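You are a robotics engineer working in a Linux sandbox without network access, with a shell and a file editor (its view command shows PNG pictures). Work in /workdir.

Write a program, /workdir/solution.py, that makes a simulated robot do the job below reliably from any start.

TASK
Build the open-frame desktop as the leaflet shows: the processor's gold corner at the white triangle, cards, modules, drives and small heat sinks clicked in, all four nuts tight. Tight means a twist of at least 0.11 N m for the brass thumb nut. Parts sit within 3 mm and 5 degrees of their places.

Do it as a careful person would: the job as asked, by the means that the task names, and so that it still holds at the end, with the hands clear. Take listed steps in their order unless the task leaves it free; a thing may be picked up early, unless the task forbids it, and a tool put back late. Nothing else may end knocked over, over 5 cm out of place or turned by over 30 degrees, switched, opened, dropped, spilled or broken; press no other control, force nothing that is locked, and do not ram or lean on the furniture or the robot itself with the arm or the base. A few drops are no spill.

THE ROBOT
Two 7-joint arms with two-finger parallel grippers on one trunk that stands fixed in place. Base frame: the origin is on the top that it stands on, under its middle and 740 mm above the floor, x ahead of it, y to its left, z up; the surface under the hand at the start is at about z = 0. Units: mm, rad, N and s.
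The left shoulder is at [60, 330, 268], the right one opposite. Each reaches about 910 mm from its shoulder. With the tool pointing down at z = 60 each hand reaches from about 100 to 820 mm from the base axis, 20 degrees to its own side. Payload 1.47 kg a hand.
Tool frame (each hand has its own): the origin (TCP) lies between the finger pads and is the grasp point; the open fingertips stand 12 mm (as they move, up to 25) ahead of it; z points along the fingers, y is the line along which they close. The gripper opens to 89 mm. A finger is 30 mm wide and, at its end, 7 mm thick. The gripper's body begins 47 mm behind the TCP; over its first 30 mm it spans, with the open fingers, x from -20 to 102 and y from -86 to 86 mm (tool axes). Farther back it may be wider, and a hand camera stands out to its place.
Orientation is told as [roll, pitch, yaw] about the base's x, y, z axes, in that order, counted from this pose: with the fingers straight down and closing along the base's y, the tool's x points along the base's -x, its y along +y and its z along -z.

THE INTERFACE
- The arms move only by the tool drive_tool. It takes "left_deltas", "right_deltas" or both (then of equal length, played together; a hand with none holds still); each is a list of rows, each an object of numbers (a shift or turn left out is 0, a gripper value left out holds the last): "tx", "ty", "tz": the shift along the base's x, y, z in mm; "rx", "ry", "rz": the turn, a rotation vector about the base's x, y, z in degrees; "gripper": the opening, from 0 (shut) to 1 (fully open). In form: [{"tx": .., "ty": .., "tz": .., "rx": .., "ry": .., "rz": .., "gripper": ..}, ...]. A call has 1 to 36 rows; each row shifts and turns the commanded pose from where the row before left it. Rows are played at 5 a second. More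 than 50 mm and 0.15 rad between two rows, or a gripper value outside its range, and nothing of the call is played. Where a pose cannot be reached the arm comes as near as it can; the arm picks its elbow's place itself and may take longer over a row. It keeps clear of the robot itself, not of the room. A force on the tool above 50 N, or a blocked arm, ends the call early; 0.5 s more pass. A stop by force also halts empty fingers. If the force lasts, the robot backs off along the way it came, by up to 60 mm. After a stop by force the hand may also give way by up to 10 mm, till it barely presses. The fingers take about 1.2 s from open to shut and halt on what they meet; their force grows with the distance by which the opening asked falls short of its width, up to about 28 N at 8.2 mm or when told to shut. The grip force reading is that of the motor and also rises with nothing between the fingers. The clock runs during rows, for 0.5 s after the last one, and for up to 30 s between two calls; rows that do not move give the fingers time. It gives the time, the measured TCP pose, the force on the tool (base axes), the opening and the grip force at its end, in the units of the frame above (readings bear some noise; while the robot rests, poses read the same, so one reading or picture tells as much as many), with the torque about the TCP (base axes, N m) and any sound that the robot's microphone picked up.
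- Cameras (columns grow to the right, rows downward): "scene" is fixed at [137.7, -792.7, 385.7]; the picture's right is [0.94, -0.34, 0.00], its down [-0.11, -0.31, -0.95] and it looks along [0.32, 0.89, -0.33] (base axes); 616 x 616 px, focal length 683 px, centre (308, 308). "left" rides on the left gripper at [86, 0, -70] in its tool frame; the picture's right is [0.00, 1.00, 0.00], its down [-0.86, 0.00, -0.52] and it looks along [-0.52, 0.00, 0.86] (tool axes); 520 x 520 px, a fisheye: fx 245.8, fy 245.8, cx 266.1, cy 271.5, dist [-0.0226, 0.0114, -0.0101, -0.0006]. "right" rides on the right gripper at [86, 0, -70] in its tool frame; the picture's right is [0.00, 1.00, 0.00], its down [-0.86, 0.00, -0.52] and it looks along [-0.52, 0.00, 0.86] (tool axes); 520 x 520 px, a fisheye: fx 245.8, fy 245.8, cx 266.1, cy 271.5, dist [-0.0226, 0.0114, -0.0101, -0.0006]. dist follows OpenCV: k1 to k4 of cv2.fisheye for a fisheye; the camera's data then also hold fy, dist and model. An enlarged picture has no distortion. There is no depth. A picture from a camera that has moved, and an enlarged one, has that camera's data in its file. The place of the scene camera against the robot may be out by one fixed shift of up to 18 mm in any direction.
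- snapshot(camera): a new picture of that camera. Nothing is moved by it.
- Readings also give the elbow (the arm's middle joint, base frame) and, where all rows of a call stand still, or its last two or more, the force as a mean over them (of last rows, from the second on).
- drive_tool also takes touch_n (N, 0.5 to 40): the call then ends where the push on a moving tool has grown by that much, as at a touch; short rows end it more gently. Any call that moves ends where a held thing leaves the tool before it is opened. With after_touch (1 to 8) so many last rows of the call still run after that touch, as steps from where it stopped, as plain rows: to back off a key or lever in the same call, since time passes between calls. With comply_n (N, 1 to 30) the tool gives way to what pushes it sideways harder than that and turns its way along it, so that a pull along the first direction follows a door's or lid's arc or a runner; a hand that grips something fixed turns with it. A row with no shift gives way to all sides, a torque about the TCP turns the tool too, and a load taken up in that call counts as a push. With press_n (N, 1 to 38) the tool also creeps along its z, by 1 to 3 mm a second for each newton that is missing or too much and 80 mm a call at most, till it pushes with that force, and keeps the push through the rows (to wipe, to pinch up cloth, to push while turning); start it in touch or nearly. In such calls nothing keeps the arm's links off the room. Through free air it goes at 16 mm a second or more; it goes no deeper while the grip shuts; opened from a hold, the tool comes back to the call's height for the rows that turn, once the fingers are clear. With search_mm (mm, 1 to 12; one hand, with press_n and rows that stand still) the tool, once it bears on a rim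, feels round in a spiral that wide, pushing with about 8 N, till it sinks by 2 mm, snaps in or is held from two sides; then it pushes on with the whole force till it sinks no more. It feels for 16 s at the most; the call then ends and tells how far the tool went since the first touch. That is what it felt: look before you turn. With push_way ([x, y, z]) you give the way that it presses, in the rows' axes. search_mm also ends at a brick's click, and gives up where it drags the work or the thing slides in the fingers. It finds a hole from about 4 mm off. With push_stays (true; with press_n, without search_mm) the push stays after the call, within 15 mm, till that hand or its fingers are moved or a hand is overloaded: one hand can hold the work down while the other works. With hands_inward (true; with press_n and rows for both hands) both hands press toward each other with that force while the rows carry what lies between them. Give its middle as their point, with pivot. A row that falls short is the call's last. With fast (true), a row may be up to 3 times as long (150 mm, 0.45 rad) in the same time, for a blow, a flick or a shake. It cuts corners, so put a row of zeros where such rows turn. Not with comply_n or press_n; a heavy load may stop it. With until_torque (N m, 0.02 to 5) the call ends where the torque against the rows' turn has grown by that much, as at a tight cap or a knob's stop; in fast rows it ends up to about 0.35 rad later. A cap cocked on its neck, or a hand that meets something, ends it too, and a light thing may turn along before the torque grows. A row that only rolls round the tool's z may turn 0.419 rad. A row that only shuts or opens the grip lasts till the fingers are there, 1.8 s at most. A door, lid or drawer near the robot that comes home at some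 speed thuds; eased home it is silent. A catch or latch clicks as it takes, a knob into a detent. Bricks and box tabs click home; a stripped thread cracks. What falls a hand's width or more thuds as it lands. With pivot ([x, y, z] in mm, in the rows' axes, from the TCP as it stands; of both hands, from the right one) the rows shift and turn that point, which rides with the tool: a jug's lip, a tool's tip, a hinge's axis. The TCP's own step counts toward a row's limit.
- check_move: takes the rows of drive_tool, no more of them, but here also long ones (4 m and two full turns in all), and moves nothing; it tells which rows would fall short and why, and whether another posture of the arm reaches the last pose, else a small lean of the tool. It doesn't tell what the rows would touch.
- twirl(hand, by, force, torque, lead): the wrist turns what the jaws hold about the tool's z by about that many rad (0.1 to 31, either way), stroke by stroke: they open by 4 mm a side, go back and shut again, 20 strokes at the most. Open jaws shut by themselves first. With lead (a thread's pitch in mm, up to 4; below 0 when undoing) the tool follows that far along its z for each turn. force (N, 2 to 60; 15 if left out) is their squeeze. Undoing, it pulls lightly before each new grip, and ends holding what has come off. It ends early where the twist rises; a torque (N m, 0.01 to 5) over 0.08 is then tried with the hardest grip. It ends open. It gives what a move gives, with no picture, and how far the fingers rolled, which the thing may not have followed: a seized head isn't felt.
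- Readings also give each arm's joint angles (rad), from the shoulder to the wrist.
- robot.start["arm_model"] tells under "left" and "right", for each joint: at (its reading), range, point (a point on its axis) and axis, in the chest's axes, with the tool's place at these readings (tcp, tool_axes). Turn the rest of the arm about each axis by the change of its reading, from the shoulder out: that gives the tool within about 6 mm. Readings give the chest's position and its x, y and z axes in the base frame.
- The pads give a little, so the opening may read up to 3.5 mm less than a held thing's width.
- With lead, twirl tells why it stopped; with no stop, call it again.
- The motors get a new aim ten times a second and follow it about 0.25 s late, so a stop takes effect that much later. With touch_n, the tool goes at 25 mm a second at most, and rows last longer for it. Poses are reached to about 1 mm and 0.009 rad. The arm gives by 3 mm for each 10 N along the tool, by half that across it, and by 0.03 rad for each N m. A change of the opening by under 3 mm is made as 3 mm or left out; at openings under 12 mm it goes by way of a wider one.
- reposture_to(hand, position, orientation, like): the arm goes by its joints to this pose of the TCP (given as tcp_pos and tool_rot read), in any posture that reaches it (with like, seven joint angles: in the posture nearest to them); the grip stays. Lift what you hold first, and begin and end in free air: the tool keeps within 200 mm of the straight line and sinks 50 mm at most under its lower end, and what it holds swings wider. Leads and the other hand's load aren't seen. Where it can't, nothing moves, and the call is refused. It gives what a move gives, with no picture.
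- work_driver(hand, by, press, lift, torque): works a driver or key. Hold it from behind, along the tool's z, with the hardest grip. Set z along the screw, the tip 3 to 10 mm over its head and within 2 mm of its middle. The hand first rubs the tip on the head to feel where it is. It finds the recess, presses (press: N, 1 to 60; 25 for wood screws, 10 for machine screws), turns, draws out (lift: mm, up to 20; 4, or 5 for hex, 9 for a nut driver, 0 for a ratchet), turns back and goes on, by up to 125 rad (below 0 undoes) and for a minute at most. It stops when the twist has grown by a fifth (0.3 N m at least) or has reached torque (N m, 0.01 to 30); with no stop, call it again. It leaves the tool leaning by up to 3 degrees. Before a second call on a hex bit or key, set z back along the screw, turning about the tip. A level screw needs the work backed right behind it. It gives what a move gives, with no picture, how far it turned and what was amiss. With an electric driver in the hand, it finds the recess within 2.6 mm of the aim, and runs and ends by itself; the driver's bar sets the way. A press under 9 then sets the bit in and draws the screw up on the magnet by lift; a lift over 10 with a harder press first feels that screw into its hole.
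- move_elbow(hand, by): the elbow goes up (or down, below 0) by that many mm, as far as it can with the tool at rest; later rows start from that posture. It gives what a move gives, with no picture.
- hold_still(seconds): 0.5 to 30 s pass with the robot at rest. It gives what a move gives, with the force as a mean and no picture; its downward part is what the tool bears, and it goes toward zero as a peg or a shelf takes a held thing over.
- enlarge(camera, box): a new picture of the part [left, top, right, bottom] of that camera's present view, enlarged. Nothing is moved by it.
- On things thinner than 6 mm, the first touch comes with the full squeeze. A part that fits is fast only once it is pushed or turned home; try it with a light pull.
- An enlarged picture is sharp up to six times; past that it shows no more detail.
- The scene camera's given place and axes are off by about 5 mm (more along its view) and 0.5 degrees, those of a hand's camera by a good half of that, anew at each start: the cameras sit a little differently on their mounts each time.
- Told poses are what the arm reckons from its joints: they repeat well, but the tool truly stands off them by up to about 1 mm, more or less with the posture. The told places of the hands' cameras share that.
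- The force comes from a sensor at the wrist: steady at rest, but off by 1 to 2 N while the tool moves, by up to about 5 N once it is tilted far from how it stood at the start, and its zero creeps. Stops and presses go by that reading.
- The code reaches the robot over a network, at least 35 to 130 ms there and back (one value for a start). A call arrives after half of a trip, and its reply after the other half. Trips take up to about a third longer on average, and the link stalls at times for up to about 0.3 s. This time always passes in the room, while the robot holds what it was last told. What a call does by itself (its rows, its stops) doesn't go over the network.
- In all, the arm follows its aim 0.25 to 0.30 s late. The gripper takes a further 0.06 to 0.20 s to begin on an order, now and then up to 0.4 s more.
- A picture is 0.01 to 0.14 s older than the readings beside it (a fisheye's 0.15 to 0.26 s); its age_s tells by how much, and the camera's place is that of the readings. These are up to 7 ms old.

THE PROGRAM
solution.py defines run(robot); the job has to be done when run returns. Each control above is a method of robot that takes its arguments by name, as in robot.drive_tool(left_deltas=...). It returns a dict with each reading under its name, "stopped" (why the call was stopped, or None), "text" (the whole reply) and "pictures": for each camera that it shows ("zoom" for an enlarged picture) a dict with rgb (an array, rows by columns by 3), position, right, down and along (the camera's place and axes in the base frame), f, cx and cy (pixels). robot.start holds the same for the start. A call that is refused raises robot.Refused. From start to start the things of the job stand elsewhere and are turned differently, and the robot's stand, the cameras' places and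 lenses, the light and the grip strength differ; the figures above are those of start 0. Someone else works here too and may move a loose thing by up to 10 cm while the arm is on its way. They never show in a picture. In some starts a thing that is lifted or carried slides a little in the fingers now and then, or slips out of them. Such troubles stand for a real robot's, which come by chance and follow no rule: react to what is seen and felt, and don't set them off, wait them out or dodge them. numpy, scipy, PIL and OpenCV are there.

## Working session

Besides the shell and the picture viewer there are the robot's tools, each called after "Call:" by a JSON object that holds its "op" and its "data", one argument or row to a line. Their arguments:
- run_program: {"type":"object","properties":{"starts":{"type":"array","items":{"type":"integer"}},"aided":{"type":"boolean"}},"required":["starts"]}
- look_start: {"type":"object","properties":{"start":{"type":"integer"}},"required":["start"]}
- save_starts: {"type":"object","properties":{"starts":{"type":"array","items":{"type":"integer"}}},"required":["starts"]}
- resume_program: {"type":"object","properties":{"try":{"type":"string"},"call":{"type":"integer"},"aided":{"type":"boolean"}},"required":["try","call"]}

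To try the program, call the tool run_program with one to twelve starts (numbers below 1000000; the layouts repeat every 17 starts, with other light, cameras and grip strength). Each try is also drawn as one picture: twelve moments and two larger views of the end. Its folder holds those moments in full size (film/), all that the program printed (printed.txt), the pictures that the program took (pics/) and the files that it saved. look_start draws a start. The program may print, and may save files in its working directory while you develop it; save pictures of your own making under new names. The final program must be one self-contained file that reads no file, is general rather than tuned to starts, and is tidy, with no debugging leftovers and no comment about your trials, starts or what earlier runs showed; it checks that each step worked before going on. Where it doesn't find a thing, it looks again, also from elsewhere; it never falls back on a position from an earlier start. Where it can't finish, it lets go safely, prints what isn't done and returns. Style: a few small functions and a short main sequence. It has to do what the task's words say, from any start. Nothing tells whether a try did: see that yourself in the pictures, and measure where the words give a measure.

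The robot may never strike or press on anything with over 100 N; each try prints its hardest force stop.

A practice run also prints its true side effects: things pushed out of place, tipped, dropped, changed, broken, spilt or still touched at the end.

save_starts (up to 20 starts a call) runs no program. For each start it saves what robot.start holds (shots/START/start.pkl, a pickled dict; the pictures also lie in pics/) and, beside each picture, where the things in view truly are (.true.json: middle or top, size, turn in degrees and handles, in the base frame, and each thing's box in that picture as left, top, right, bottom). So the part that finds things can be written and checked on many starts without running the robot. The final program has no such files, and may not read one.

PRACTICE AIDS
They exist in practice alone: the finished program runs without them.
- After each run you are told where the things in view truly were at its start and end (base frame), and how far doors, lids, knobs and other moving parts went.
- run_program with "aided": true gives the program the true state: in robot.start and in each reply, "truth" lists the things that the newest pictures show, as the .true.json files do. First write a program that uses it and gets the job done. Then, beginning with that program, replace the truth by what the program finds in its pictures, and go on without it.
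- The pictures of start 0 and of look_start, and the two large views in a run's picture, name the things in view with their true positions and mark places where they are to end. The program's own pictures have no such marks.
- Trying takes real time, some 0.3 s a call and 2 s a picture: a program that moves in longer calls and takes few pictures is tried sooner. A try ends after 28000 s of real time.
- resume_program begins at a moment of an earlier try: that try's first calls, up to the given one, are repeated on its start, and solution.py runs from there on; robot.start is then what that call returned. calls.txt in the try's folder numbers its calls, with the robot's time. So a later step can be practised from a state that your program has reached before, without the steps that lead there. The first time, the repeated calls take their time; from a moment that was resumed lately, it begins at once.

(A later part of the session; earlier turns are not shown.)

```bash
cd /workdir; cat src/e_robot.py; cat src/d_arm.py
```

```text
POSTURES = [(0, 0), (0.6, 0), (-0.6, 0), (0, 1.5), (0, -1.5), (1.1, 0), (-1.1, 0)]  # elbow swivel, wrist twist
PARKED = np.array([0, -0.6, 0, 1.5, 0, 1.8, 0])
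NO_BOXES = Boxes.of([])


def strain(joints):
    """How awkward postures are."""
    return (np.abs(joints[..., 2]) + np.abs(joints[..., 4]) + np.abs(joints[..., 6]) / 2) / 4 + 0.15 / np.abs(joints[..., 5])


class Arm(Kinematics):
    """One arm: its readings, its hand camera and its moves."""

    def __init__(self, robot, side):
        super().__init__(robot.start, side)
        self.robot, self.side = robot, side
        self.other, self.held, self.held_gap, self.clicks = None, None, 0.0, 0
        self.read(robot.start)
        self.aim = self.place
        self.mount = np.eye(4)  # the camera's true pose in its told one
        self.tint = tint_of(robot.start["pictures"][side]["rgb"][:345])
        self.first_view = self.view_of(robot.start["pictures"][side])

    def read(self, reply):
        self.joints, self.gap = np.array(reply[self.side + "_joint angles"]), reply[self.side + "_finger_gap"]
        turn = Rotation.from_euler("xyz", reply[self.side + "_tool_rot"]).as_rotvec()
        self.place = pose(reply[self.side + "_tcp_pos"], turn) @ TOOL_DOWN
        self.force = np.array(reply[self.side + "_contact_force"])

    def call(self, control, **arguments):
        try:
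            reply = getattr(self.robot, control)(**arguments)
        except self.robot.Refused as refusal:
            raise Refusal(f"{control} was refused: {refusal}") from None
        self.read(reply)
        self.other.read(reply)
        self.clicks += "snap" in reply.get("heard", "")
        if reply["stopped"] or control == "twirl" or "press_n" in arguments:
            self.aim = self.place
        for arm in (self, self.other):
            if arm.held and arm.gap < arm.held_gap / 2:
                raise Slip(f"the {arm.lose().name} slipped out of the fingers")
        return reply

    def lose(self):
        """Takes note that the held part now lies somewhere below the hand."""
        part, self.held = self.held, None
        part.put(raised(part.place, -part.outline()[:, 2].min()))
        part.strayed = True
        return part

    def hand(self):
        """The hand and what it holds, in the tool's axes."""
        return hand_boxes(self.gap) + (self.held.body.at(self.held.local) if self.held else NO_BOXES)

    def boxes(self, joints):
        return self.link_boxes(joints) + hand_boxes(self.gap).at(self.tool(joints))

    def room_for(self, joints, hand, scene, at_work=False):
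        """The clearance of the arm and of a hand on it from the arm itself and from the scene, which a hand at work may touch."""
        links, hand = self.link_boxes(joints), hand.at(self.tool(joints))
        return np.minimum.reduce([links[2:].clearance(scene) - 8, hand.clearance(NO_BOXES if at_work else scene),
                                  (hand + links[10:]).clearance(links[:5]), hand.clearance(links[5:10]) - 8,
                                  self.outreach(joints) - 55])

    def postures(self, stops, hand, scene, margin):
        """For each of many ways, a posture at its first stop from which the tool gets to the others; and whether there is one."""
        joints, found = np.zeros((len(stops[0]), 7)), np.zeros(len(stops[0]), bool)
        for swivel, twist in POSTURES:
            left = np.flatnonzero(~found)
            for k, tools in enumerate(stops):
                if len(left) and k == 0:
                    bent, reached = self.solve(tools[left], self.guess(tools[left], swivel, twist), swivel)
                    joints[left] = bent
                elif len(left):
                    bent, reached = self.solve(tools[left], joints[left], rounds=8)
                if len(left):
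                    left = left[reached][self.room_for(bent[reached], hand, scene, k > 0) >= (0 if k else margin)]
            found[left] = True
        return joints, found

    def route(self, goal, scene, berth=45):
        """Postures by way of which the arm gets to the goal untouched. Away from both ends the hand keeps a berth if it can."""
        hand, ends = self.hand(), np.array([self.joints, goal])
        margin, at_ends = min(20, self.room_for(ends, hand, scene).min() - 1.5), hand.at(self.tool(ends))
        end_gaps = at_ends.clearance(scene, berth)

        def free(a, b):
            steps = np.linspace(a, b, 2 + int(np.abs(b - a).max() / 0.04))
            hands = hand.at(self.tool(steps))
            away = np.linalg.norm((hands.poses[:, None] - at_ends.poses)[..., :3, 3], axis=-1).max(-1)
            wanted = np.minimum(berth, (end_gaps + away / 5).min(1)) - 4
            return (hands.clearance(scene, berth) >= wanted).all() and self.room_for(steps, hand, scene).min() >= margin

        def detours(end, spread):
            tool = self.tool(end)
            shifts = np.array([0 * Z, 50 * Z, 110 * Z, 190 * Z, -spread * tool[:3, 2]] * 3)
            shifts[5:] += RNG.normal(0, spread, (10, 3))
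            vias, reached = self.solve(pose(shifts) @ tool, end, rounds=10)
            return [end] + [via for via in vias[1:][reached[1:]] if free(end, via)]

        if free(*ends):
            return [goal]
        for spread in (40, 80) if berth else (40, 80, 120, 160):
            pairs = itertools.product(detours(ends[0], spread), detours(ends[1], spread))
            for a, b in sorted(pairs, key=lambda vias: np.abs(np.diff([ends[0], *vias, goal], axis=0)).sum())[1:50]:
                if free(a, b):
                    return [via for via in (a, b) if np.abs(via - ends).max(1).min() > 1e-6] + [goal]
        if berth:
            return self.route(goal, scene, 0)
        raise Trouble(f"there is no free way for the {self.side} arm")

    def travel(self, goal, scene):
        """Goes to a posture. Long swings stray from the planned way, so with a part in the hand it takes short ones."""
        for via in self.route(goal, scene) if np.abs(goal - self.joints).max() > 0.04 else ():
            stages = 1 + int(np.abs(via - self.joints).max() / (0.9 if self.held else np.inf))
            for joints in np.linspace(self.joints, via, stages + 1)[1:]:
                self.swing(joints)

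    def swing(self, goal, splits=3):
        """Goes straight by the joints: in stages, where the tool would stray far or the robot refuses the whole way."""
        tools = self.tool(np.linspace(self.joints, goal, 13))
        path, chord = tools[:, :3, 3], np.linspace(*tools[[0, -1], :3, 3], 13)
        reply = None
        if not splits or np.linalg.norm(path - chord, axis=1).max() < 120 and path[:, 2].min() > chord[:, 2].min() - 35:
            turn = Rotation.from_matrix((tools[-1] @ inv(TOOL_DOWN))[:3, :3]).as_euler("xyz")
            with contextlib.suppress(Refusal) if splits else contextlib.nullcontext():
                reply = self.call("reposture_to", hand=self.side, position=path[-1].tolist(), orientation=turn.tolist(), like=goal.tolist())
        if reply is None:
            self.swing((self.joints + goal) / 2, splits - 1)
            self.swing(goal, splits - 1)
        elif reply["stopped"]:
            raise Trouble(reply["stopped"])
        else:
            self.aim = tools[-1]

    def drive(self, rows, **options):
        return self.call("drive_tool", **{self.side + "_deltas": rows}, **options)

    def slide(self, goal, speed=150, **options):
        """Takes the tool along a straight line. Tells whether it got there."""
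        step = step_between(self.aim, goal)
        count = int(np.clip(np.ceil(max(np.linalg.norm(step[:3]) * 5 / speed, np.linalg.norm(step[3:]) / 0.12)), 1, 36))
        row = dict(zip(("tx", "ty", "tz", "rx", "ry", "rz"), (np.r_[step[:3], step[3:] / DEG] / count).tolist()))
        self.aim = goal
        return not self.drive([row] * count, **options)["stopped"]

    def bear(self):
        """The force on the tool at rest."""
        self.call("hold_still", seconds=0.5)
        return self.force

    def lower(self, depth, speed=12):
        """Lowers the hand till it touches something. Tells whether it did."""
        return not self.slide(raised(self.aim, -depth), speed, touch_n=4)

    def press(self, force):
        """Pushes straight down in small steps, till something clicks, gives way or bears the force; then eases off."""
        clicks, start, idle = self.clicks, self.place, self.force
        for _ in range(18):
            push, drift = self.force - idle, step_between(start, self.place)[:3]
            if self.clicks > clicks or push[2] > force - 1.5 or drift[2] < -3:
                break
            step = np.r_[np.clip(0.1 * push[:2] - 0.7 * drift[:2], -1, 1), -min(2 + push[2] / 4, 4, 0.4 * (force - push[2]))]
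            self.slide(pose(step) @ self.aim)
        self.slide(self.place, speed=30)

    def feel_round(self, radius):
        self.drive([{"tz": 0}] * 5, press_n=10, push_way=[0, 0, -1], search_mm=radius)

    def rock(self, point, turn):
        """Pushes down while the tool turns about a point: to one side, to the other and back."""
        rows = [dict(zip(("rx", "ry", "rz"), (way * turn / DEG / 4).tolist())) for way in np.repeat((0, 1, -1, -1, 1), 4)]
        self.drive(rows, press_n=12, push_way=[0, 0, -1], pivot=(point - self.place[:3, 3]).tolist())

    def open_to(self, gap):
        self.drive([{"gripper": float(np.clip(gap / OPEN, 0, 1))}])

    def view_of(self, picture, points=None):
        return View(picture, self.mount, self.tint, [(hand_shape(round(self.gap)), self.place)], (self, self.joints, points))

    def look_at(self, points, widest=170):
        """An enlarged picture that holds the points."""
        self.call("hold_still", seconds=0.5)
        pixels = pixels_of(self.first_view.lens, placed(inv(self.place @ CAMERA_IN_TOOL @ self.mount), points)).clip(60, 460)
        middle, half = (pixels.max(0) + pixels.min(0)) / 2, np.clip(np.ptp(pixels, axis=0).max() / 2, 42, widest)
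        box = np.r_[middle - half, middle + half].clip(20, 500)
        return self.view_of(self.robot.enlarge(camera=self.side, box=box.tolist())["pictures"]["zoom"], points)

    def viewpoint(self, target, distance, scene, unlike=(), heading=None):
        """A posture from which the camera sees the target from above, if possible from a new side."""
        count = 160
        lean, bearing = 40 * DEG * RNG.random(count), 2 * np.pi * RNG.random(count)
        sights = pose(turn=lean[:, None] * np.c_[np.cos(bearing), np.sin(bearing), np.zeros(count)])
        yaw = 2 * np.pi * RNG.random(count) if heading is None else heading + RNG.normal(0, 0.2, count)
        cameras = pose(target) @ sights @ backed(downward(np.zeros(3), yaw), distance) @ pose(turn=np.pi / 2 * Z)
        tools = cameras @ pose(turn=-16 * DEG * X) @ inv(CAMERA_IN_TOOL)
        joints, found = self.postures([tools], self.hand(), scene, 20)
        ray = Boxes.of([(0, 0, 0, 0, 60, distance - 130, 12)]).at(cameras)
        found &= np.minimum(ray.clearance(scene), ray.clearance(self.link_boxes(joints)) - 15) > 0
        cost = 2 * lean + 0.3 * np.abs(joints - self.joints).max(1) + np.abs(joints[:, 2]) / 2
        for view in unlike:
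            cost += 4 * np.maximum(0, 0.55 - np.arccos(unit(target - view.camera[:3, 3]) @ cameras[:, :3, 2].T * 0.9999))
        if not found.any():
            raise Trouble(f"the {self.side} camera has no view of {np.round(target)}")
        return joints[np.argmin(np.where(found, cost, np.inf))]
# ---------------------------------------------------------------- the arms

OPEN = 89.0
TOOL_DOWN = pose(turn=np.pi * Y)
# The right arm's links when it stands straight up, from its foot: the joint that carries each, and its box.
LINKS = [(0, (0, 0, 0, 0, -50, 270, 70)), (0, (0, 0, 0, 0, -10, 0, 76)), (1, (-15, 15, -15, 85, 253, 283, 46)),
         (2, (-20, 20, 85, 95, 243, 392, 36)), (2, (-10, 10, -10, 85, 355, 390, 40)), (3, (0, 0, 0, 10, 400, 520, 44)),
         (3, (25, 70, -85, 45, 540, 578, 32)), (4, (-40, 45, -85, -80, 575, 665, 32)),
         (4, (-37, -13, -80, 12, 645, 665, 32)), (4, (-25, -25, 0, 0, 660, 770, 44)),
         (5, (-43, -7, -65, -50, 815, 922, 24)), (6, (-110, -13, -35, 33, 892, 915, 30)),
         (6, (-101, -101, 0, 0, 895, 985, 41)), (6, (-70, -70, 0, 0, 930, 940, 40))]
PALM = [(-5, 5, -33, 33, -100, -67, 20), (-7, 7, -22, 22, -125, -110, 30), (-58, -28, -18, 18, -131, -84),
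        (0, 0, -20, 20, -165, -160, 38), (74, 102, -13, 13, -100, -62), (35, 80, -4, 4, -130, -90)]
TRUNK = [(0, 0, 0, 0, 0, 80, 48), (-110, 35, -15, 15, 110, 135, 15), (-70, -70, 0, 0, 100, 700, 42)]


def fingertip(gap):
    """How far the fingertips stand ahead of the TCP."""
    return np.sqrt(55 ** 2 - (gap / 2 - 9) ** 2) - 30


def finger_rows(gap):
    y, tip = gap / 2, fingertip(gap)
    rows = [(-15, 15, y, y + 7, tip - 40, tip), (-9, 9, y + 7, y + 14, tip - 45, tip - 11),
            (-15, 15, min(y + 3, 14), y + 18, -60, tip - 54), (-15, 15, y + 3, y + 18, tip - 54, tip - 40),
            (-10, 10, y + 14, y + 33, tip - 72, tip - 50), (-8, 8, y + 25, y + 52 - gap / 9, -95, tip - 62)]
    return [(x0, x1, side * y0, side * y1, z0, z1) for x0, x1, y0, y1, z0, z1 in rows for side in (1, -1)]


def hand_boxes(gap, slack=0.0):
    """The room that the hand takes up as each finger opens by slack."""
    ends = np.array([finger_rows(gap), finger_rows(min(gap + 2 * slack, OPEN))]).reshape(2, -1, 3, 2)
    return Boxes.of(list(np.stack([ends.min((0, 3)), ends.max((0, 3))], -1).reshape(-1, 6)) + PALM)


def between_fingers(gap):
    return Boxes.of([(-15, 15, -gap / 2 - 1, gap / 2 + 1, fingertip(gap) - 40, fingertip(gap))])


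@lru_cache(maxsize=8)
def hand_shape(gap):
    """The parts of the hand that its own camera sees."""
    return Shape([box("dark", *row) for row in finger_rows(gap)[:10] + [(-28, 28, -55, 55, -130, -45)]])


def downward(position, yaw):
    return pose(position, np.multiply.outer(yaw, Z)) @ TOOL_DOWN


class Kinematics:
    """One arm's joints and links, for stacks of joint angles."""

    def __init__(self, start, side):
        model = start["arm_model"][side]
        chest = pose_of_axes(start["chest position"], *start["chest axes"])
        self.limits = np.array(model["range"]).T
        self.points, self.axes = placed(chest, np.array(model["point"])), turned(chest, unit(np.array(model["axis"])))
        self.zero, self.tcp = np.array(model["at"]), chest @ pose_of_axes(model["tcp"], *model["tool_axes"])
        self.foot = self.points[0] * [1, 1, 0]
        self.rolling = np.eye(7)[6] * (self.axes[6] @ self.tcp[:3, 2]).round()  # the joints' change as the tool rolls
        self.carriers = [joint for joint, _ in LINKS]
        self.links = Boxes.of(row for _, row in LINKS)
        self.links.poses[:, 1, 3] *= self.axes[0, 2].round()
        self.links = self.links.at(pose(self.foot))
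        self.links.poses = inv(self.frames(np.zeros(7))[self.carriers]) @ self.links.poses

    def frames(self, joints):
        """How the foot and each of the seven links have moved."""
        moves = pose(turn=(joints - self.zero)[..., None] * self.axes)
        moves[..., :3, 3] = self.points - np.einsum("...nij,nj->...ni", moves[..., :3, :3], self.points)
        frames = [np.broadcast_to(np.eye(4), moves.shape[:-3] + (4, 4))]
        for joint in range(7):
            frames.append(frames[-1] @ moves[..., joint, :, :])
        return np.stack(frames, -3)

    def tool(self, joints):
        return self.frames(joints)[..., 7, :, :] @ self.tcp

    def link_boxes(self, joints):
        return Boxes(self.frames(joints)[..., self.carriers, :, :] @ self.links.poses, self.links.half, self.links.radius)

    def outreach(self, joints):
        """How far the wrist stands out ahead of the shoulder. Where that is little, the robot picks postures of its own."""
        frames = self.frames(joints)
        ahead = np.cross(turned(frames[..., 3, :, :], self.axes[3]), Z)
        return ((placed(frames[..., 5, :, :], self.points[5]) - self.foot) * ahead).sum(-1)

    def solve(self, tools, joints, swivel=None, rounds=25):
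        """Joint angles for the tool poses, from a first guess, and whether they reach them."""
        joints = np.array(np.broadcast_to(joints, tools.shape[:-2] + (7,)))
        weights = np.r_[np.full(3, 1 / 300), 1, 1, 1]
        for turn in range(rounds + 1):
            frames = self.frames(joints)
            tool = frames[..., 7, :, :] @ self.tcp
            error = step_between(tool, tools) * weights
            if turn == rounds:
                break
            axes = np.einsum("...nij,nj->...ni", frames[..., :7, :3, :3], self.axes)
            points = np.einsum("...nij,nj->...ni", frames[..., :7, :3, :3], self.points) + frames[..., :7, :3, 3]
            rates = np.concatenate([np.cross(axes, tool[..., None, :3, 3] - points), axes], -1) * weights
            inverse = rates @ inv(np.swapaxes(rates, -1, -2) @ rates + 2e-4 * np.eye(6))
            wish = np.zeros_like(joints)
            if swivel is not None and turn < rounds - 4:
                wish[..., 2] = 0.7 * (swivel - joints[..., 2])
            step = wish + (inverse @ (error[..., None] - np.swapaxes(rates, -1, -2) @ wish[..., None]))[..., 0]
            joints = joints + step / np.maximum(1, np.abs(step[..., :6]).max(-1, keepdims=True) / 0.5)
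            joints[..., :6] = np.clip(joints[..., :6], self.limits[0, :6] + 0.06, self.limits[1, :6] - 0.06)
        if swivel is not None:
            joints[..., 6] = (joints[..., 6] + np.pi) % (2 * np.pi) - np.pi
        inside = (np.abs(joints[..., 6]) < self.limits[1, 6] - 0.1) & (joints[..., 3] > 0.4)
        return joints, inside & (np.abs(error).max(-1) < 1e-3)

    def guess(self, tools, swivel, twist):
        """A first guess of the joint angles, with the elbow up."""
        wrist = backed(tools, 240)[..., :3, 3] - self.foot
        bearing = np.arctan2(wrist[..., 1], wrist[..., 0]) * self.axes[0, 2]
        joints = np.tile([0, 0, swivel, 1.9, twist, 1.2, 0], bearing.shape + (1,))
        joints[..., 0] = bearing - swivel
        joints[..., 6] = turn_of(inv(self.tool(joints)) @ tools)[..., 2] * self.rolling[6]
        return joints
```

```bash
cd /workdir; cat src/c_vision.py
```

```text
# ---------------------------------------------------------------- pictures

CAMERA_IN_TOOL = pose((86, 0, -70), -31.1 * DEG * Y) @ pose(turn=np.pi / 2 * Z)
STEPS = np.arange(-14, 15)  # where a picture is read across an expected edge


def pixels_of(lens, points):
    """Where points, given in a camera's axes, show in its picture."""
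    if "dist" in lens:
        off_axis = np.linalg.norm(points[..., :2], axis=-1, keepdims=True)
        angle = np.arctan2(off_axis, points[..., 2:])
        flat = unit(points[..., :2]) * angle * np.polyval(np.r_[lens["dist"][::-1], 1], angle ** 2)
    else:
        flat = points[..., :2] / np.maximum(points[..., 2:], 1e-3)
    return flat * lens["f"] + [lens["cx"] - 0.5, lens["cy"] - 0.5]


def tones(rgb):
    """Two measures of hue and one of brightness."""
    red, green, blue = np.moveaxis(np.log(np.maximum(rgb, 0) + 18), -1, 0)
    return np.stack([red - green, blue - green, (red + green + blue) / 3], -1)


def likeness(rgb, colours):
    """How like the palette's colours the given ones are, from 0 to 1."""
    seen, palette = tones(rgb), PALETTE[colours]
    offset = seen - tones(palette[..., :3] * (rgb.sum(-1) / palette[..., :3].sum(-1))[..., None])
    offset[..., 2] = seen[..., 2] - tones(palette[..., :3])[..., 2]
    return np.exp(-((offset / palette[..., [3, 3, 4]]) ** 2).sum(-1) / 2)


def table_gains(rgb, slack):
    """The gains of red, green and blue that bring the table, where it shows, to its colour."""
    small = cv2.resize(rgb.astype(np.float32), (52, 52), interpolation=cv2.INTER_AREA).reshape(-1, 3)
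    off_hue = np.linalg.norm((tones(small) - tones(PALETTE[0, :3]))[:, :2], axis=1)
    table = small[(off_hue < slack) & (small.min(1) > 35) & (small.max(1) < 250)]
    return 1.1 * PALETTE[0, :3] / np.median(table[table[:, 1] >= np.median(table[:, 1])], 0) if len(table) > 200 else np.ones(3)


def tint_of(rgb):
    """The gains that take a camera's colour cast out, from a picture that shows much of the table."""
    tint = np.ones(3)
    for slack in (0.14, 0.1, 0.07):
        tint = tint * table_gains(rgb * tint, slack)
    return tint / tint[1]


class View:
    """A picture with the pose of its camera and the things that ride with it."""
    novelty = 1.0  # a half-size map of where a thing that is looked for may have come to

    def __init__(self, picture, mount, tint, riders, station):
        self.rgb, self.mount, self.riders = picture["rgb"], mount, riders
        self.station = station  # how to take it again
        self.lens = {key: picture[key] for key in ("f", "cx", "cy", "dist") if key in picture}
        told = pose_of_axes(*(picture[key] for key in ("position", "right", "down", "along")))
        self.told = pose(told[:3, 3], turn_of(told))
        self.gains = tint * table_gains(self.rgb * tint, 0.08)[1]

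    @property
    def camera(self):
        return self.told @ self.mount

    def pixels(self, points):
        return pixels_of(self.lens, placed(inv(self.camera), points))

    def shows(self, points, border=3):
        pixels = self.pixels(points)
        return ((pixels > border) & (pixels < len(self.rgb) - 1 - border)).all(-1)

    def rays(self, pixels):
        flat = (pixels - [self.lens["cx"] - 0.5, self.lens["cy"] - 0.5]) / self.lens["f"]
        if "dist" in self.lens:
            angles = np.linspace(0, 1.5, 100)
            bent = angles * np.polyval(np.r_[self.lens["dist"][::-1], 1], angles ** 2)
            flat = unit(flat) * np.tan(np.interp(np.linalg.norm(flat, axis=1, keepdims=True), bent, angles))
        return turned(self.camera, unit(np.c_[flat, np.ones(len(flat))]))

    def colours(self, pixels, blur=0.7):
        """The balanced colours at a table of pixels."""
        image = cv2.GaussianBlur(self.rgb.astype(np.float32), (0, 0), blur)
        pixels = pixels.astype(np.float32)
        return cv2.remap(image, pixels[..., 0], pixels[..., 1], cv2.INTER_LINEAR, borderMode=cv2.BORDER_REPLICATE) * self.gains

    def hits(self, rays, things):
        """The depth, colour and normal of what the rays meet first among (shape, pose) pairs."""
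        depths, colours, normals = np.full(len(rays), 1e4), np.full(len(rays), -1), np.zeros((len(rays), 3))
        for shape, place in list(things) + self.riders:
            depth, faces = shape.cast(placed(inv(place), self.camera[:3, 3]), rays @ place[:3, :3])
            nearer = depth < depths
            depths[nearer], colours[nearer] = depth[nearer], shape.colours[faces[nearer]]
            normals[nearer] = turned(place, shape.normals[faces[nearer]])
        return depths, colours, normals

    def grid(self, step):
        return np.stack(np.meshgrid(*[np.arange((step - 1) / 2, len(self.rgb), step)] * 2), -1)

    def layers(self, things):
        """Coarse half-size maps of the depth and the colour of the things."""
        grid, size = self.grid(6), (len(self.rgb) // 2,) * 2
        return [cv2.resize(layer.reshape(grid.shape[:2]), size, interpolation=cv2.INTER_NEAREST)
                for layer in self.hits(self.rays(grid.reshape(-1, 2)), things)[:2]]

    def covered(self, things):
        """A half-size map of where the things show."""
        return cv2.dilate(np.float32(self.layers(things)[1] >= 0), np.ones((5, 5)))

    def changes_since(self, old):
        """A half-size map of how surely each pixel differs from an older view that was taken from the same place."""
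        grid, eye = self.grid(2), self.camera[:3, 3]
        rays = self.rays(grid.reshape(-1, 2))
        before = old.pixels(eye - rays * eye[2] / rays[:, 2:]).reshape(grid.shape)
        now, was = (np.log(view.colours(pixels, 1) + 30).astype(np.float32) for view, pixels in ((self, grid), (old, before)))
        flow = cv2.calcOpticalFlowFarneback(*(100 * image.mean(2) for image in (now, was)), None, 0.5, 3, 41, 3, 5, 1.2, 0)
        shifted = cv2.remap(was, np.float32(grid / 2 - 0.25 + flow), None, cv2.INTER_LINEAR, borderMode=cv2.BORDER_REPLICATE)
        excess = np.min([np.linalg.norm(now - np.clip(now, cv2.erode(image, None), cv2.dilate(image, None)), axis=2)
                         for image in (was, shifted)], 0)
        return cv2.dilate(excess ** 4 / (excess ** 4 + 0.1 ** 4), None)

    def sees(self, points, things):
        seen = self.shows(points)
        sight = points[seen] - self.camera[:3, 3]
        seen[seen] = self.hits(unit(sight), things)[0] > np.linalg.norm(sight, axis=1) - 0.3
        return seen


@dataclass
class Trace:
    """Points on the edges that a view should show, and the edges that its picture has across each of them."""
    points: np.ndarray
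    across: np.ndarray  # in pixels per step
    weights: np.ndarray
    places: np.ndarray  # in steps
    strengths: np.ndarray


def trace(view, shape, place, others, grain, limit):
    """Reads the picture across the shape's edges, in steps of about grain mm."""
    things = [(shape, place)] + others
    points, along = placed(place, shape.edges[0]), turned(place, shape.edges[1])
    chosen = RNG.permutation(np.flatnonzero(view.shows(points)))[:3 * limit]
    chosen = chosen[view.sees(points[chosen], things)]
    points, along = points[chosen], along[chosen]
    pixels = view.pixels(points)
    tangents = view.pixels(points + 0.01 * along) - pixels
    scale = view.lens["f"] / np.linalg.norm(placed(place, shape.middle) - view.camera[:3, 3])
    weights = np.minimum(1, np.linalg.norm(tangents, axis=1) * 100 / scale)
    tangents = unit(tangents)
    across = tangents[:, ::-1] * [1, -1]
    (depth_a, colour_a, normal_a), (depth_b, colour_b, normal_b) = (
        view.hits(view.rays(pixels + side * across), things) for side in (-0.8, 0.8))
    crease, jump = (normal_a * normal_b).sum(1) < 0.8, np.abs(depth_a - depth_b) > 4
    weights *= np.where(colour_a != colour_b, 1, 0.4 * (crease | jump))
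    kept = np.flatnonzero(weights > 0.1)[:limit]
    if len(kept) == 0:
        return None
    step = max(0.6, grain * scale)
    line = pixels[kept, None] + step * STEPS[:, None] * across[kept, None]
    rgb = view.colours(np.vstack([line + 1.5 * step * k * tangents[kept, None] for k in (-1, 0, 1)]), 0.8 * step)
    rgb = rgb.reshape(3, len(kept), -1, 3).mean(0)
    slope = np.linalg.norm(np.gradient(rgb, axis=1), axis=2)
    before, here, after = slope[:, 1:-3], slope[:, 2:-2], slope[:, 3:-1]
    places = STEPS[2:-2] + np.clip((after - before) / (2 * np.maximum(2 * here - before - after, 1e-6)), -0.5, 0.5)
    contrast = np.linalg.norm(rgb[:, 4:] - rgb[:, :-4], axis=2) / (25 + (rgb[:, 4:] + rgb[:, :-4]).mean(2) / 2)
    strengths = (here >= before) * (here > after) * contrast ** 2 / (contrast ** 2 + 0.2 ** 2)
    for colour, side in ((colour_a[kept, None], rgb[:, :-4]), (colour_b[kept, None], rgb[:, 4:])):
        strengths *= np.where(colour < 0, 1, 0.45 + 0.55 * likeness(side, colour) ** 0.25)
    lighter = tones(PALETTE[colour_b, :3])[:, 2] - tones(PALETTE[colour_a, :3])[:, 2]
    marking = (~crease & ~jump & (np.abs(lighter) > 0.45))[kept, None]
    strengths[marking & (lighter[kept, None] * (rgb[:, 4:] - rgb[:, :-4]).sum(2) < 0)] *= 0.2
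    return Trace(points[kept], across[kept] / step, weights[kept], places, strengths)


def align(rates, traces, offset, tries):
    """The change, in standard deviations, that lays the traces' points on edges; and the share that then lies on one."""
    weights, places, strengths = (np.concatenate([getattr(t, key) for t in traces]) for key in ("weights", "places", "strengths"))
    change = np.zeros(rates.shape[1])
    nearness = strengths @ np.exp(-np.subtract.outer(STEPS[2:-2], STEPS) ** 2 / 3) / (1 + strengths.sum(1, keepdims=True) / 8)
    reach = np.minimum(1, 5 / np.sqrt((rates ** 2).mean(0) + 1e-9))
    for width in (1, 0.5, 0.3, 0.15) if tries else ():
        changes = change + width * reach * RNG.normal(size=(tries, len(change))) * (np.arange(tries) > 0)[:, None]
        steps = np.clip(np.rint(changes @ rates.T), STEPS[0], STEPS[-1]).astype(int) - STEPS[0]
        scores = nearness[np.arange(len(weights)), steps] @ weights / weights.sum()
        change = changes[np.argmax(scores - 0.002 * ((changes + offset) ** 2).sum(1))]
    for width in (2, 1.6, 1.3, 1.1, 1, 1, 1, 1):
        pull = strengths * np.exp(-((places - (rates @ change)[:, None]) / width) ** 2 / 2)
        trust = weights * pull.sum(1) / (pull.sum(1) + 0.25) * min(1, 100 / weights.sum())
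        aims = (pull * places).sum(1) / (pull.sum(1) + 1e-9)
        change = np.linalg.solve(rates.T * trust @ rates + np.eye(len(change)), rates.T @ (trust * aims) - offset)
    return change, weights @ np.minimum(1, 1.6 * pull.sum(1)) / weights.sum()


def colour_match(shape, place, views, others):
    """The share of the shape's visible surface that has its colour in the views."""
    points, faces = (values[:500] for values in shape.skin)
    points, match, total = placed(place, points), 0, 1e-9
    for view in views:
        seen = view.sees(points, [(shape, place)] + others)
        if seen.any():
            facing = np.abs((turned(place, shape.normals[faces[seen]]) * unit(points[seen] - view.camera[:3, 3])).sum(1))
            match += facing @ likeness(view.colours(view.pixels(points[seen])[None])[0], shape.colours[faces[seen]]) ** 0.25
            total += facing.sum()
    return match / total


def fit(shape, guess, views, spread, others=(), axes=np.eye(4), mount_spread=np.zeros(6), finest=0.0, stretch=0.0):
    """Lays the shape's edges on those in the views. Gives its pose and how well it fits, from 0 to 1.

    spread tells how far the guess may be out, along and about the given axes, and stretch how far its size may be, as a share.
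    Each view may be a little out too; with a mount_spread the mount that the views share is corrected in place.
    """
    others, basis = list(others), np.kron(np.eye(2), axes[:3, :3]) * spread
    centred, mount = guess @ pose(shape.middle), views[0].mount.copy()
    slack = 0.0015 if len(views) > 1 else 0
    views = [copy.copy(view) for view in views]
    told = [view.told for view in views]
    zooms = [stretch * placed(inv(view.camera), centred[:3, 3]) for view in views]

    def arranged(state):
        if np.any(mount_spread):
            views[0].mount[:] = mount @ nudged(np.eye(4), state[6:12] * mount_spread)
        for view, was, zoom, slip in zip(views, told, zooms, state[12:].reshape(-1, 3)):
            view.told = was @ pose(slip[2] * zoom, np.r_[slip[:2] * slack, 0])
        return nudged(centred, basis @ state[:6]) @ pose(-shape.middle)

    state, support = np.zeros(12 + 3 * len(views)), 0
    grain = (np.max(spread[:3]) + np.max(spread[3:]) * shape.radius / 2 + np.max(mount_spread)) / 6
    pixel = min(np.linalg.norm(centred[:3, 3] - view.camera[:3, 3]) / view.lens["f"] for view in views)
    finest = max(finest, 0.6 * pixel, 0.12)
    grains = np.geomspace(max(grain, finest), finest, 2 + int(np.log2(max(grain / finest, 1))))
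    for grain in grains:
        place, traces, rates = arranged(state), [], []
        for k, view in enumerate(views):
            found = trace(view, shape, place, others, grain, 250 if grain > finest else 700)
            if found is not None:
                local = placed(inv(view.camera), found.points)
                slopes = np.stack([pixels_of(view.lens, local + 0.01 * axis) - pixels_of(view.lens, local) for axis in np.eye(3)], 1)
                slopes = 100 * (slopes * found.across[:, None]).sum(2)
                outer, of_camera = turned(view.camera, slopes), -np.c_[slopes, np.cross(local, slopes)]
                rate = np.zeros((len(local), len(state)))
                rate[:, :6] = np.c_[outer, np.cross(found.points - placed(place, shape.middle), outer)] @ basis
                rate[:, 6:12] = of_camera * mount_spread
                rate[:, 12 + 3 * k:15 + 3 * k] = np.c_[of_camera[:, 3:5] * slack, of_camera[:, :3] @ zooms[k]]
                traces.append(found)
                rates.append(rate)
        if sum(found.weights.sum() for found in traces) < 8:
            return guess, 0.0
        change, support = align(np.vstack(rates), traces, state, 300 if grain > finest else 0)
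        state += change
    place = arranged(state)
    return place, support * colour_match(shape, place, views, others)


def refit(fitted, guess, spread, wide, rivals=()):
    """A fit within spread of the guess, unless one within wide of it, or of a rival guess, is far better."""
    near = best = fitted(guess, spread)
    for starts, gain in (([guess], 1.3), (rivals, 1.7)):
        if len(starts):
            far = fitted(best_of(fitted(start, wide) for start in starts)[0], spread)
            best = best_of([best, far]) if far[1] > gain * max(near[1], 0.12) + 0.03 else best
    return best


def clue_maps(view, shape, known, under):
    """Half-size maps of how much each pixel speaks for the ground, for each of the shape's colours and, last, for an edge."""
    rgb = cv2.pyrDown(view.rgb).astype(np.float32) * view.gains
    (depth, taken), (ground_depth, ground) = view.layers(known), view.layers(under)
    taken, ground = (taken >= 0) & (depth <= ground_depth), ground.clip(0)
    slope = np.linalg.norm(np.concatenate(np.gradient(np.log(rgb + 40), axis=(0, 1)), 2), axis=2)
    bare = np.maximum(likeness(rgb, 0), likeness(rgb, ground)) ** 0.4 / (1 + (cv2.blur(slope, (3, 3)) / 0.12) ** 4)
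    maps = np.zeros((len(PALETTE) + 1,) + rgb.shape[:2], np.float32)
    for colour in set(shape.colours):
        like = likeness(rgb, colour) ** 0.5
        maps[colour] = np.clip(np.log((like + 0.02) / (like.mean() + 0.05)), -1.5, 1.5) + 0.5 - bare
        maps[colour][cv2.dilate(np.uint8(ground == colour), np.ones((3, 3))) > 0] *= 0.3
    edges = slope ** 2 / (slope ** 2 + 0.15 ** 2)
    maps[-1] = cv2.GaussianBlur(edges, (0, 0), 1) - 0.5 * cv2.GaussianBlur(edges, (0, 0), 6)
    maps = np.minimum(maps, maps * view.novelty)
    maps[0] = np.maximum(bare, 1 - view.novelty) - 0.8
    taken[[0, -1]] = taken[:, [0, -1]] = True
    maps[:, taken] = 0
    return maps


def clue_points(shape, rest):
    """Points on the faces that show in a rest, on the ground round it and on the edges; their normals, and their maps."""
    def open_above(points):
        above = placed(inv(rest), 1e4 * Z)
        return shape.cast(above, unit(points - above))[0] > np.linalg.norm(points - above, axis=1) - 1

    (points, faces), edges = shape.skin, RNG.permutation(shape.edges[0])[:400]
    odds = open_above(points + 2 * shape.normals[faces]) * (0.25 + turned(rest, shape.normals[faces])[:, 2].clip(0))
    odds /= np.sqrt(np.bincount(shape.colours[faces], odds) + 1)[shape.colours[faces]]
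    shown, edges = RNG.choice(len(faces), 110, p=odds / odds.sum()), edges[open_above(edges)][:60]
    corners, outward = placed(rest, shape.corners), ring(0, 1, 32)
    sides = ConvexHull(corners[:, :2] - corners[:, :2].mean(0)).equations
    rates = outward[:, :2] @ sides[:, :2].T / (6 - sides[:, 2])
    halo = np.r_[corners[:, :2].mean(0), corners[:, 2].min()] + outward / rates.max(1)[:, None]
    facing = unit(np.c_[sides[rates.argmax(1), :2], np.full(32, 0.2)])
    return (np.vstack([points[shown], placed(inv(rest), halo), edges]).astype(np.float32),
            np.vstack([shape.normals[faces[shown]], turned(inv(rest), facing)]),
            np.r_[shape.colours[faces[shown]], np.zeros(32, int), np.full(len(edges), -1)])


def clue_scores(shape, points, normals, layers, places, views, maps):
    """A quick, rough measure of how well the shape fits the views at each of many places."""
    scores, counts = np.zeros(len(places)), np.zeros(len(places))
    for view, layer_maps in zip(views, maps):
        shown = view.shows(placed(places, shape.middle), 20)
        in_camera = (inv(view.camera) @ places[shown]).astype(np.float32)
        pixels = np.clip(pixels_of(view.lens, placed(in_camera, points)) / 2 + 0.5, 0, layer_maps.shape[1] - 1).astype(int)
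        clues = layer_maps[layers, pixels[..., 1], pixels[..., 0]]
        sight = np.einsum("nji,nj->ni", in_camera[:, :3, :3], unit(in_camera[:, :3, 3]))
        facing = np.maximum(0, -sight @ normals.T)
        for group, weight in ((np.flatnonzero(layers > 0), 1), (np.flatnonzero(layers == 0), 2)):
            scores[shown] += weight * (clues[:, group] * facing[:, group]).sum(1) / (facing[:, group].sum(1) + len(group) / 40)
        scores[shown] += 3 * clues[:, layers < 0].mean(1)
        counts += shown
    return scores / (counts + 0.1)


def freshness(shape, places, views):
    """For each place, how much of the shape's edges would lie where the views that show it best have changed."""
    shares = np.full((len(views) + 1,) + places.shape[:-2], 0.15)
    points = placed(places, shape.edges[0][::1 + len(shape.edges[0]) // 80])
    for k, view in enumerate(views):
        columns, rows = np.moveaxis(np.clip(view.pixels(points) / 2, 0, len(view.novelty) - 1).astype(int), -1, 0)
        shares[k] = (view.novelty[rows, columns] * view.shows(points)).mean(-1)
    return np.sort(shares, 0)[-2:].mean(0)


def steadiness(shape, places):
    """For each place, from 1 down to a half as the shape would stand ever taller on an ever narrower foot."""
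    spread = turned(places, places[..., :3, :3] @ np.cov(shape.skin[0].T))
    return np.clip(2.2 * np.sqrt(np.linalg.eigvalsh(spread[..., :2, :2])[..., 0] / spread[..., 2, 2]), 0.5, 1)


def likely_spots(shape, layers, views, maps, height, around, radius, count):
    """Many spots near around, most of them where the views show the shape's colours and edges at the height for that spot."""
    shares = np.r_[np.bincount(layers[layers > 0], minlength=len(PALETTE)) / (layers > 0).sum(), 2]
    spots = RNG.uniform(-radius, radius, (5 * count, 2)) + around[:2]
    spots, odds = np.c_[spots, height(spots)], np.full(len(spots), 1e-6)
    for view, layer_maps in zip(views, maps):
        size = 1 + shape.radius * view.lens["f"] / view.camera[2, 3] / 6
        likely = cv2.GaussianBlur(np.maximum(np.tensordot(shares, np.maximum(layer_maps, -0.3), 1), 0), (0, 0), size)
        shown = view.shows(spots)
        columns, rows = (view.pixels(spots[shown]) / 2).astype(int).T
        odds[shown] = np.maximum(odds[shown], likely[rows, columns] ** 2)
    return spots[RNG.choice(len(spots), count, p=odds / odds.sum()), :2]


def relief_of(things, around, radius):
    """A function that gives the height of the things over points near around."""
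    steps, eye = np.arange(-radius, radius, 3.0), np.r_[around[:2], 1e5]
    sight = np.stack(np.meshgrid(steps, steps, -eye[2], indexing="ij"), -1).reshape(-1, 3)
    depths = np.min([shape.cast(placed(inv(place), eye), unit(sight) @ place[:3, :3])[0] for shape, place in things], 0)
    heights = np.maximum(0, np.linalg.norm(sight, axis=1) - depths).reshape(len(steps), -1)

    def relief(points):
        cells = np.clip((points[..., :2] - around[:2] + radius) / 3 + 0.5, 0, len(steps) - 1).astype(int)
        return heights[cells[..., 0], cells[..., 1]]
    return relief


def settled(shape, place, relief):
    """The nearest pose in which the shape lies level on one of its sides, on what is under it."""
    corners = np.vstack([rings.reshape(-1, 3) for rings in massive(shape.solids)])
    sides = ConvexHull(corners).equations
    normals, heights = turned(place, sides[:, :3]), -sides @ np.r_[shape.skin[0].mean(0), 1]
    down = normals[np.argmin(heights + 1e3 * np.maximum(0, 0.95 + normals[:, 2]))]
    place = nudged(place @ pose(shape.middle), np.r_[0, 0, 0, np.cross(Z, down)]) @ pose(-shape.middle)
    feet = placed(place, corners)
    return raised(place, np.median(relief(feet)) - feet[:, 2].min())


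def flat(points):
    return np.zeros(points.shape[:-1])


class Hunt:
    """The search for a shape near around. The known things hide what lies behind them; it may lie on those under it."""

    def __init__(self, shape, views, around, radius, known=(), under=(), relief=flat, credit=lambda places: 1):
        self.shape, self.views, self.around, self.radius, self.others = shape, views, around, radius, [*known, *under]
        self.relief, self.credit = relief, credit
        self.maps = [clue_maps(view, shape, known, under) for view in views]
        hull = shape.corners[ConvexHull(shape.corners).vertices]
        self.feet = hull if relief is flat else np.vstack([hull, shape.skin[0][:50]])

    def hopes(self, rest, lean, floors, spin):
        """Rough (place, score) pairs for the shape lying about in a rest, between floors above the relief."""
        shape, count = self.shape, int(np.clip(100 * self.radius, 9000, 24000))
        points, normals, layers = clue_points(shape, rest)
        middle = points[layers != 0].mean(0)

        def places_of(states):
            places = pose(states[:, :3] * [1, 1, 0], states[:, 3:] * [1, 1, 0]) @ pose(turn=states[:, 3:] * Z) @ rest @ pose(-middle)
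            feet = placed(places, self.feet)
            places[:, 2, 3] += np.maximum((self.relief(feet) - feet[..., 2]).max(1) + np.clip(states[:, 2], *floors), -feet[..., 2].min(1))
            return places

        height = np.mean(floors) - turned(rest, self.feet - middle)[:, 2].min()
        states = np.c_[likely_spots(shape, layers, self.views, self.maps, lambda spots: self.relief(spots) + height, self.around, self.radius, count),
                       RNG.uniform((floors[0], -lean / 2, -lean / 2, -spin), (floors[1], lean / 2, lean / 2, spin), (count, 4))]
        jitter = np.array([shape.radius / 8, shape.radius / 8, np.ptp(floors) / 2, *[min(lean / 2, 0.3)] * 2, spin / 16])
        for keep in (80, 50, 30, 20, 14, 10, 7):
            scores = clue_scores(shape, points, normals, layers, places_of(states), self.views, self.maps)
            best = peaks(states, scores, max(shape.radius / 3, self.radius / 40), 2 * keep)
            scores = scores[best] + self.credit(places_of(states[best])) - 1
            order = np.argsort(-scores)[:keep]
            scores, best = scores[order], states[best[order]]
            states = np.repeat(best, 50, 0)
            states += jitter * RNG.normal(size=states.shape) * RNG.random((len(states), 1)) * (np.arange(len(states)) % 50 > 0)[:, None]
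            jitter *= 0.75
        return list(zip(places_of(best), scores))

    def fitted(self, place, spread):
        """The fit from a place. Its quality counts less where little of the shape would show."""
        views = showing(self.views, placed(place, self.shape.middle))
        place, quality = fit(self.shape, place, views, np.array(spread), self.others, finest=0.35)
        shown = np.mean([view.sees(placed(place, self.shape.skin[0][:100]), self.others).mean() for view in views])
        return place, quality * self.credit(place) * min(1, shown / 0.6)

    def finds(self, rests, leans=(0,), floors=(0, 0), spin=np.pi):
        """(Pose, quality) pairs for the shape lying about in the rests, the best first."""
        spread = np.array([2.5, 2.5, 0.3 + np.ptp(floors) / 4, *[0.003 + min(max(leans) / 3, 0.12)] * 2, 0.06])
        hopes = [self.hopes(rest, lean, floors, spin) for rest in rests for lean in leans]
        further = sorted((hope for kind in hopes for hope in kind[1:]), key=lambda hope: -hope[1])
        finds = [self.fitted(place, spread) for place, _ in [kind[0] for kind in hopes] + further[:8]]
        for wider in (5, 3, 4, 2):
            finds.append(self.fitted(best_of(finds)[0], spread * [wider, wider, 1, 1, 1, wider ** 0.5]))
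        return sorted(finds, key=lambda found: -found[1])


def peaks(states, scores, apart, count):
    """The best states that differ in place or turn."""
    best, scores = [], scores.copy()
    while len(best) < count and scores.max() > -99:
        best.append(scores.argmax())
        offsets = states - states[best[-1]]
        scores[(np.hypot(*offsets.T[:2]) < apart) & (np.cos(offsets[:, 5]) > 0.85)] = -99
    return np.array(best)


def best_of(finds):
    return max(finds, key=lambda found: found[1])


def showing(views, point):
    """The few views that show a point best."""
    ranked = sorted(views, key=lambda view: np.abs(view.pixels(point) - len(view.rgb) / 2).max())
    return ranked[:1] + [view for view in ranked[1:3] if view.shows(point, 20)]


def table_edge(views, axis, start):
    """How far beyond start the table's blue reaches along the base's x or y."""
    along, across = np.meshgrid(np.arange(start, max(860.0, start + 60)), np.arange(250, 680, 5) if axis else np.arange(-350, 650, 8))
    points = np.stack([across, along, 0 * along] if axis else [along, across, 0 * along], -1)
    blue = np.zeros(along.shape, bool)
    for view in views:
        rgb = view.colours(view.pixels(points))
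        blue |= view.shows(points) & (likeness(rgb * 122 / (rgb[..., 1:2] + 1), 0) > 0.05) & (rgb[..., 2] > 50)
    share = np.convolve(blue.mean(0), np.ones(5) / 5, "same")
    drop = share[:-45] - np.lib.stride_tricks.sliding_window_view(share[6:], 40).max(1)
    return along[0, np.argmax(drop) + 3]
```

```bash
cd /workdir; export OMP_NUM_THREADS=1 OPENBLAS_NUM_THREADS=1; for s in 92 93 94 95 96 97 98 99 100 101 102 103; do echo "== $s"; uniq -c runs/031_start$s/printed.txt | cut -c1-150 | head -24; done; cat pv.py; cat cs.py
```

```text
== 92
      1 chipset heat sink: the chipset heat sink has moved in the fingers
      1 chipset heat sink: the chipset heat sink is not home
      1 network card: the network card has missed its slot
      1 network card: the network card is not home
      1 The desktop is built.
== 93
      1 orange disk drive: the orange disk drive has moved in the fingers
      1 The desktop is built.
== 94
      1 power module: the fingers missed the power module
      1 graphics card: the graphics card has missed its slot
      1 graphics card: the graphics card is not home
      1 The desktop is built.
== 95
      2 processor: the processor slipped out of the fingers
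      1 chipset heat sink: the chipset heat sink is not home
      1 memory stick: the memory stick slipped out of the fingers
      2 memory stick: the memory stick has missed its slot
      7 memory stick: no grip gets the memory stick into its place
      1 Not done: memory stick, power module, flash module, coin cell, network card, graphics card, orange disk drive, teal disk drive, purple disk dr
== 96
      1 thumb nut: the fingers missed the thumb nut
     35 thumb nut: no grip gets the thumb nut into its place
      1 Not done: thumb nut, thumb nut, memory stick, memory stick, power module, flash module, coin cell, network card, graphics card, orange disk dr
== 97
      1 thumb nut: the fingers missed the thumb nut
      1 memory stick: the memory stick is not home
      2 network card: the network card has missed its slot
      2 purple disk drive: the purple disk drive does not go in
      2 purple disk drive: the purple disk drive was not found
      1 purple disk drive: the purple disk drive is no longer where it was
      2 purple disk drive: the purple disk drive was not found
      1 purple disk drive: no grip gets the purple disk drive into its place
      1 purple disk drive: the purple disk drive was not found
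      1 Not done: purple disk drive
== 98
      1 chipset heat sink: the fingers missed the chipset heat sink
      2 power module: the power module does not go in
      2 network card: the network card is not home
      1 The desktop is built.
== 99
      1 memory stick: the memory stick has moved in the fingers
      1 network card: the network card has missed its slot
      1 network card: the network card is not home
      2 network card: the network card does not go in
      1 The desktop is built.
== 100
      1 chipset heat sink: the chipset heat sink slipped out of the fingers
      1 cooler fan: the cooler fan is not home
      1 network card: the fingers missed the network card
      1 network card: the network card was not found
      1 network card: no grip gets the network card into its place
      6 network card: the network card was not found
      1 Not done: network card, orange disk drive, teal disk drive, purple disk drive
== 101
      1 regulator heat sink: the fingers missed the regulator heat sink
      1 The desktop is built.
== 102
      2 power module: the power module does not go in
      5 power module: the fingers missed the power module
      1 power module: no grip gets the power module into its place
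      1 power module: the power module was not found
      1 coin cell: the coin cell slipped out of the fingers
      2 coin cell: the fingers missed the coin cell
      1 coin cell: no grip gets the coin cell into its place
      1 coin cell: the coin cell is out of reach
      1 coin cell: no grip gets the coin cell into its place
      3 coin cell: the fingers missed the coin cell
      1 Not done: power module, coin cell, network card, graphics card, orange disk drive, teal disk drive, purple disk drive
== 103
      2 thumb nut: the thumb nut slipped out of the fingers
      1 memory stick: the memory stick has missed its slot
      1 The desktop is built.
"""pv.py RUN a b [COLS]: contact sheet of the pictures between two calls (or list n,n,n); pv.py RUN : one line per picture group"""
import sys,glob,os,json
from util import *
run=sys.argv[1]; F=sorted((int(os.path.basename(f).split('_')[0]),f) for f in glob.glob(f'runs/{run}/pics/*zoom.png'))
C=[int(l.split()[0]) for l in open(f'runs/{run}/calls.txt') if 'enlarge' in l]; assert len(C)==len(F),(len(C),len(F)); F=[(c,f) for c,(n,f) in zip(C,F)]
if len(sys.argv)==2 or sys.argv[2]=='-l':
    lo,hi=(map(int,sys.argv[3:5]) if len(sys.argv)>3 else (0,1e9))
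    print(' '.join('%d:%s'%(n,','.join('%d'%x for x in (lambda c:np.array(c['position'])+np.array(c['along'])*(c['position'][2]-40)/max(.2,-c['along'][2]))(json.load(open(f[:-3]+'json')))[:2])) for n,f in F if lo<=n<=hi)); sys.exit()
if ',' in sys.argv[2]: ns=list(map(int,sys.argv[2].split(','))); sel=[(n,f) for n,f in F if n in ns]; rest=sys.argv[3:]
else: sel=[(n,f) for n,f in F if int(sys.argv[2])<=n<=int(sys.argv[3])]; rest=sys.argv[4:]
S=int(os.environ.get('S',250)); ims=[]
for n,f in sel:
    im=gam(cv2.resize(cv2.imread(f)[:,:,::-1],(S,S),interpolation=cv2.INTER_AREA),.75); cv2.putText(im,str(n),(3,14),0,.5,(255,0,255),2); ims.append(im)
save('v/a.png',tile(ims,int(rest[0]) if rest else 6)); print(len(ims))
"""compact call sequence"""
import sys,itertools
L=[l.split() for l in open(f'runs/{sys.argv[1]}/calls.txt') if l[0].isdigit()]
L=[(int(l[0]),float(l[1]),l[3]) for l in L if len(l)>3 and int(sys.argv[2])<=int(l[0])<=int(sys.argv[3]) and l[3]!='hold_still']
out=[]
for k,g in itertools.groupby(L,key=lambda l:l[2]):
    g=list(g); out.append('[%s]'%','.join(str(x[0]) for x in g) if k=='enlarge' else k[0]+(str(len(g)) if len(g)>1 else ''))
print(''.join(out))
```

```bash
cd /workdir; python3 cs.py 031_start96 380 520; ls runs/031_start96; ls runs/031_start96/film
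```

```text
d2td2r2[388]r[391]dr[395]d5r[403]r[406]r[409]r[412]r[415]r[418]r[421]r[424]r[427]r[430]r[433]r[436]r[439]r[442]r[445]r[448]r[451]r[454]r[457]r[460]r[463]r[466]r[469]r[472]r[475]r[478]r[481]r[484]r[487]r[490]r[493]r[496]r[499]r[502]r[505]r[508]rdr2[514]d5
calls.txt
film
film.png
pics
printed.txt
solution.py
00_0s.png
01_41s.png
02_95s.png
03_146s.png
04_246s.png
05_339s.png
06_519s.png
07_718s.png
08_894s.png
09_1047s.png
10_1289s.png
11_1489s.png
```

```bash
cd /workdir; export OMP_NUM_THREADS=1 OPENBLAS_NUM_THREADS=1; S=330 python3 pv.py 031_start96 388,391,395,403,406,409,412,415,418,421,424,427 4; python3 pv.py 031_start96 -l 380 720
```

```text
12
388:198,-186 391:176,-193 395:178,-117 403:187,-189 406:188,-202 409:220,-40 412:247,-80 415:231,-71 418:238,-108 421:231,-79 424:224,-50 427:231,-71 430:216,-29 433:230,-84 436:235,-120 439:227,-54 442:250,-62 445:209,-27 448:229,-35 451:217,-35 454:240,-68 457:230,-62 460:230,-67 463:224,-104 466:238,-115 469:229,-76 472:248,-89 475:230,-76 478:229,-62 481:201,-129 484:205,-128 487:211,-122 490:208,-142 493:230,-78 496:196,-151 499:231,-79 502:242,-92 505:296,-211 508:286,-155 514:235,-210 521:236,-212 525:284,180 527:284,180 530:300,171 532:300,171 542:290,177 581:288,227 605:106,-98 608:136,-137 611:171,-140 614:115,-114 617:154,-141 620:185,-137 623:178,-140 626:154,-140 629:159,-141 632:132,-130 635:194,-135 638:233,-84 641:192,-135 644:227,-56 647:224,-105 650:223,-124 653:230,-86 656:221,-130 659:226,-51 662:245,-98 665:226,-53 668:199,-23 671:217,-36 674:223,-31 677:217,-37 680:216,-19 683:214,-34 686:239,-101 689:217,-38 692:238,-38 695:215,-34 698:228,-24 701:231,-71 704:226,-25 707:222,-44 710:242,-103 715:297,154
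```

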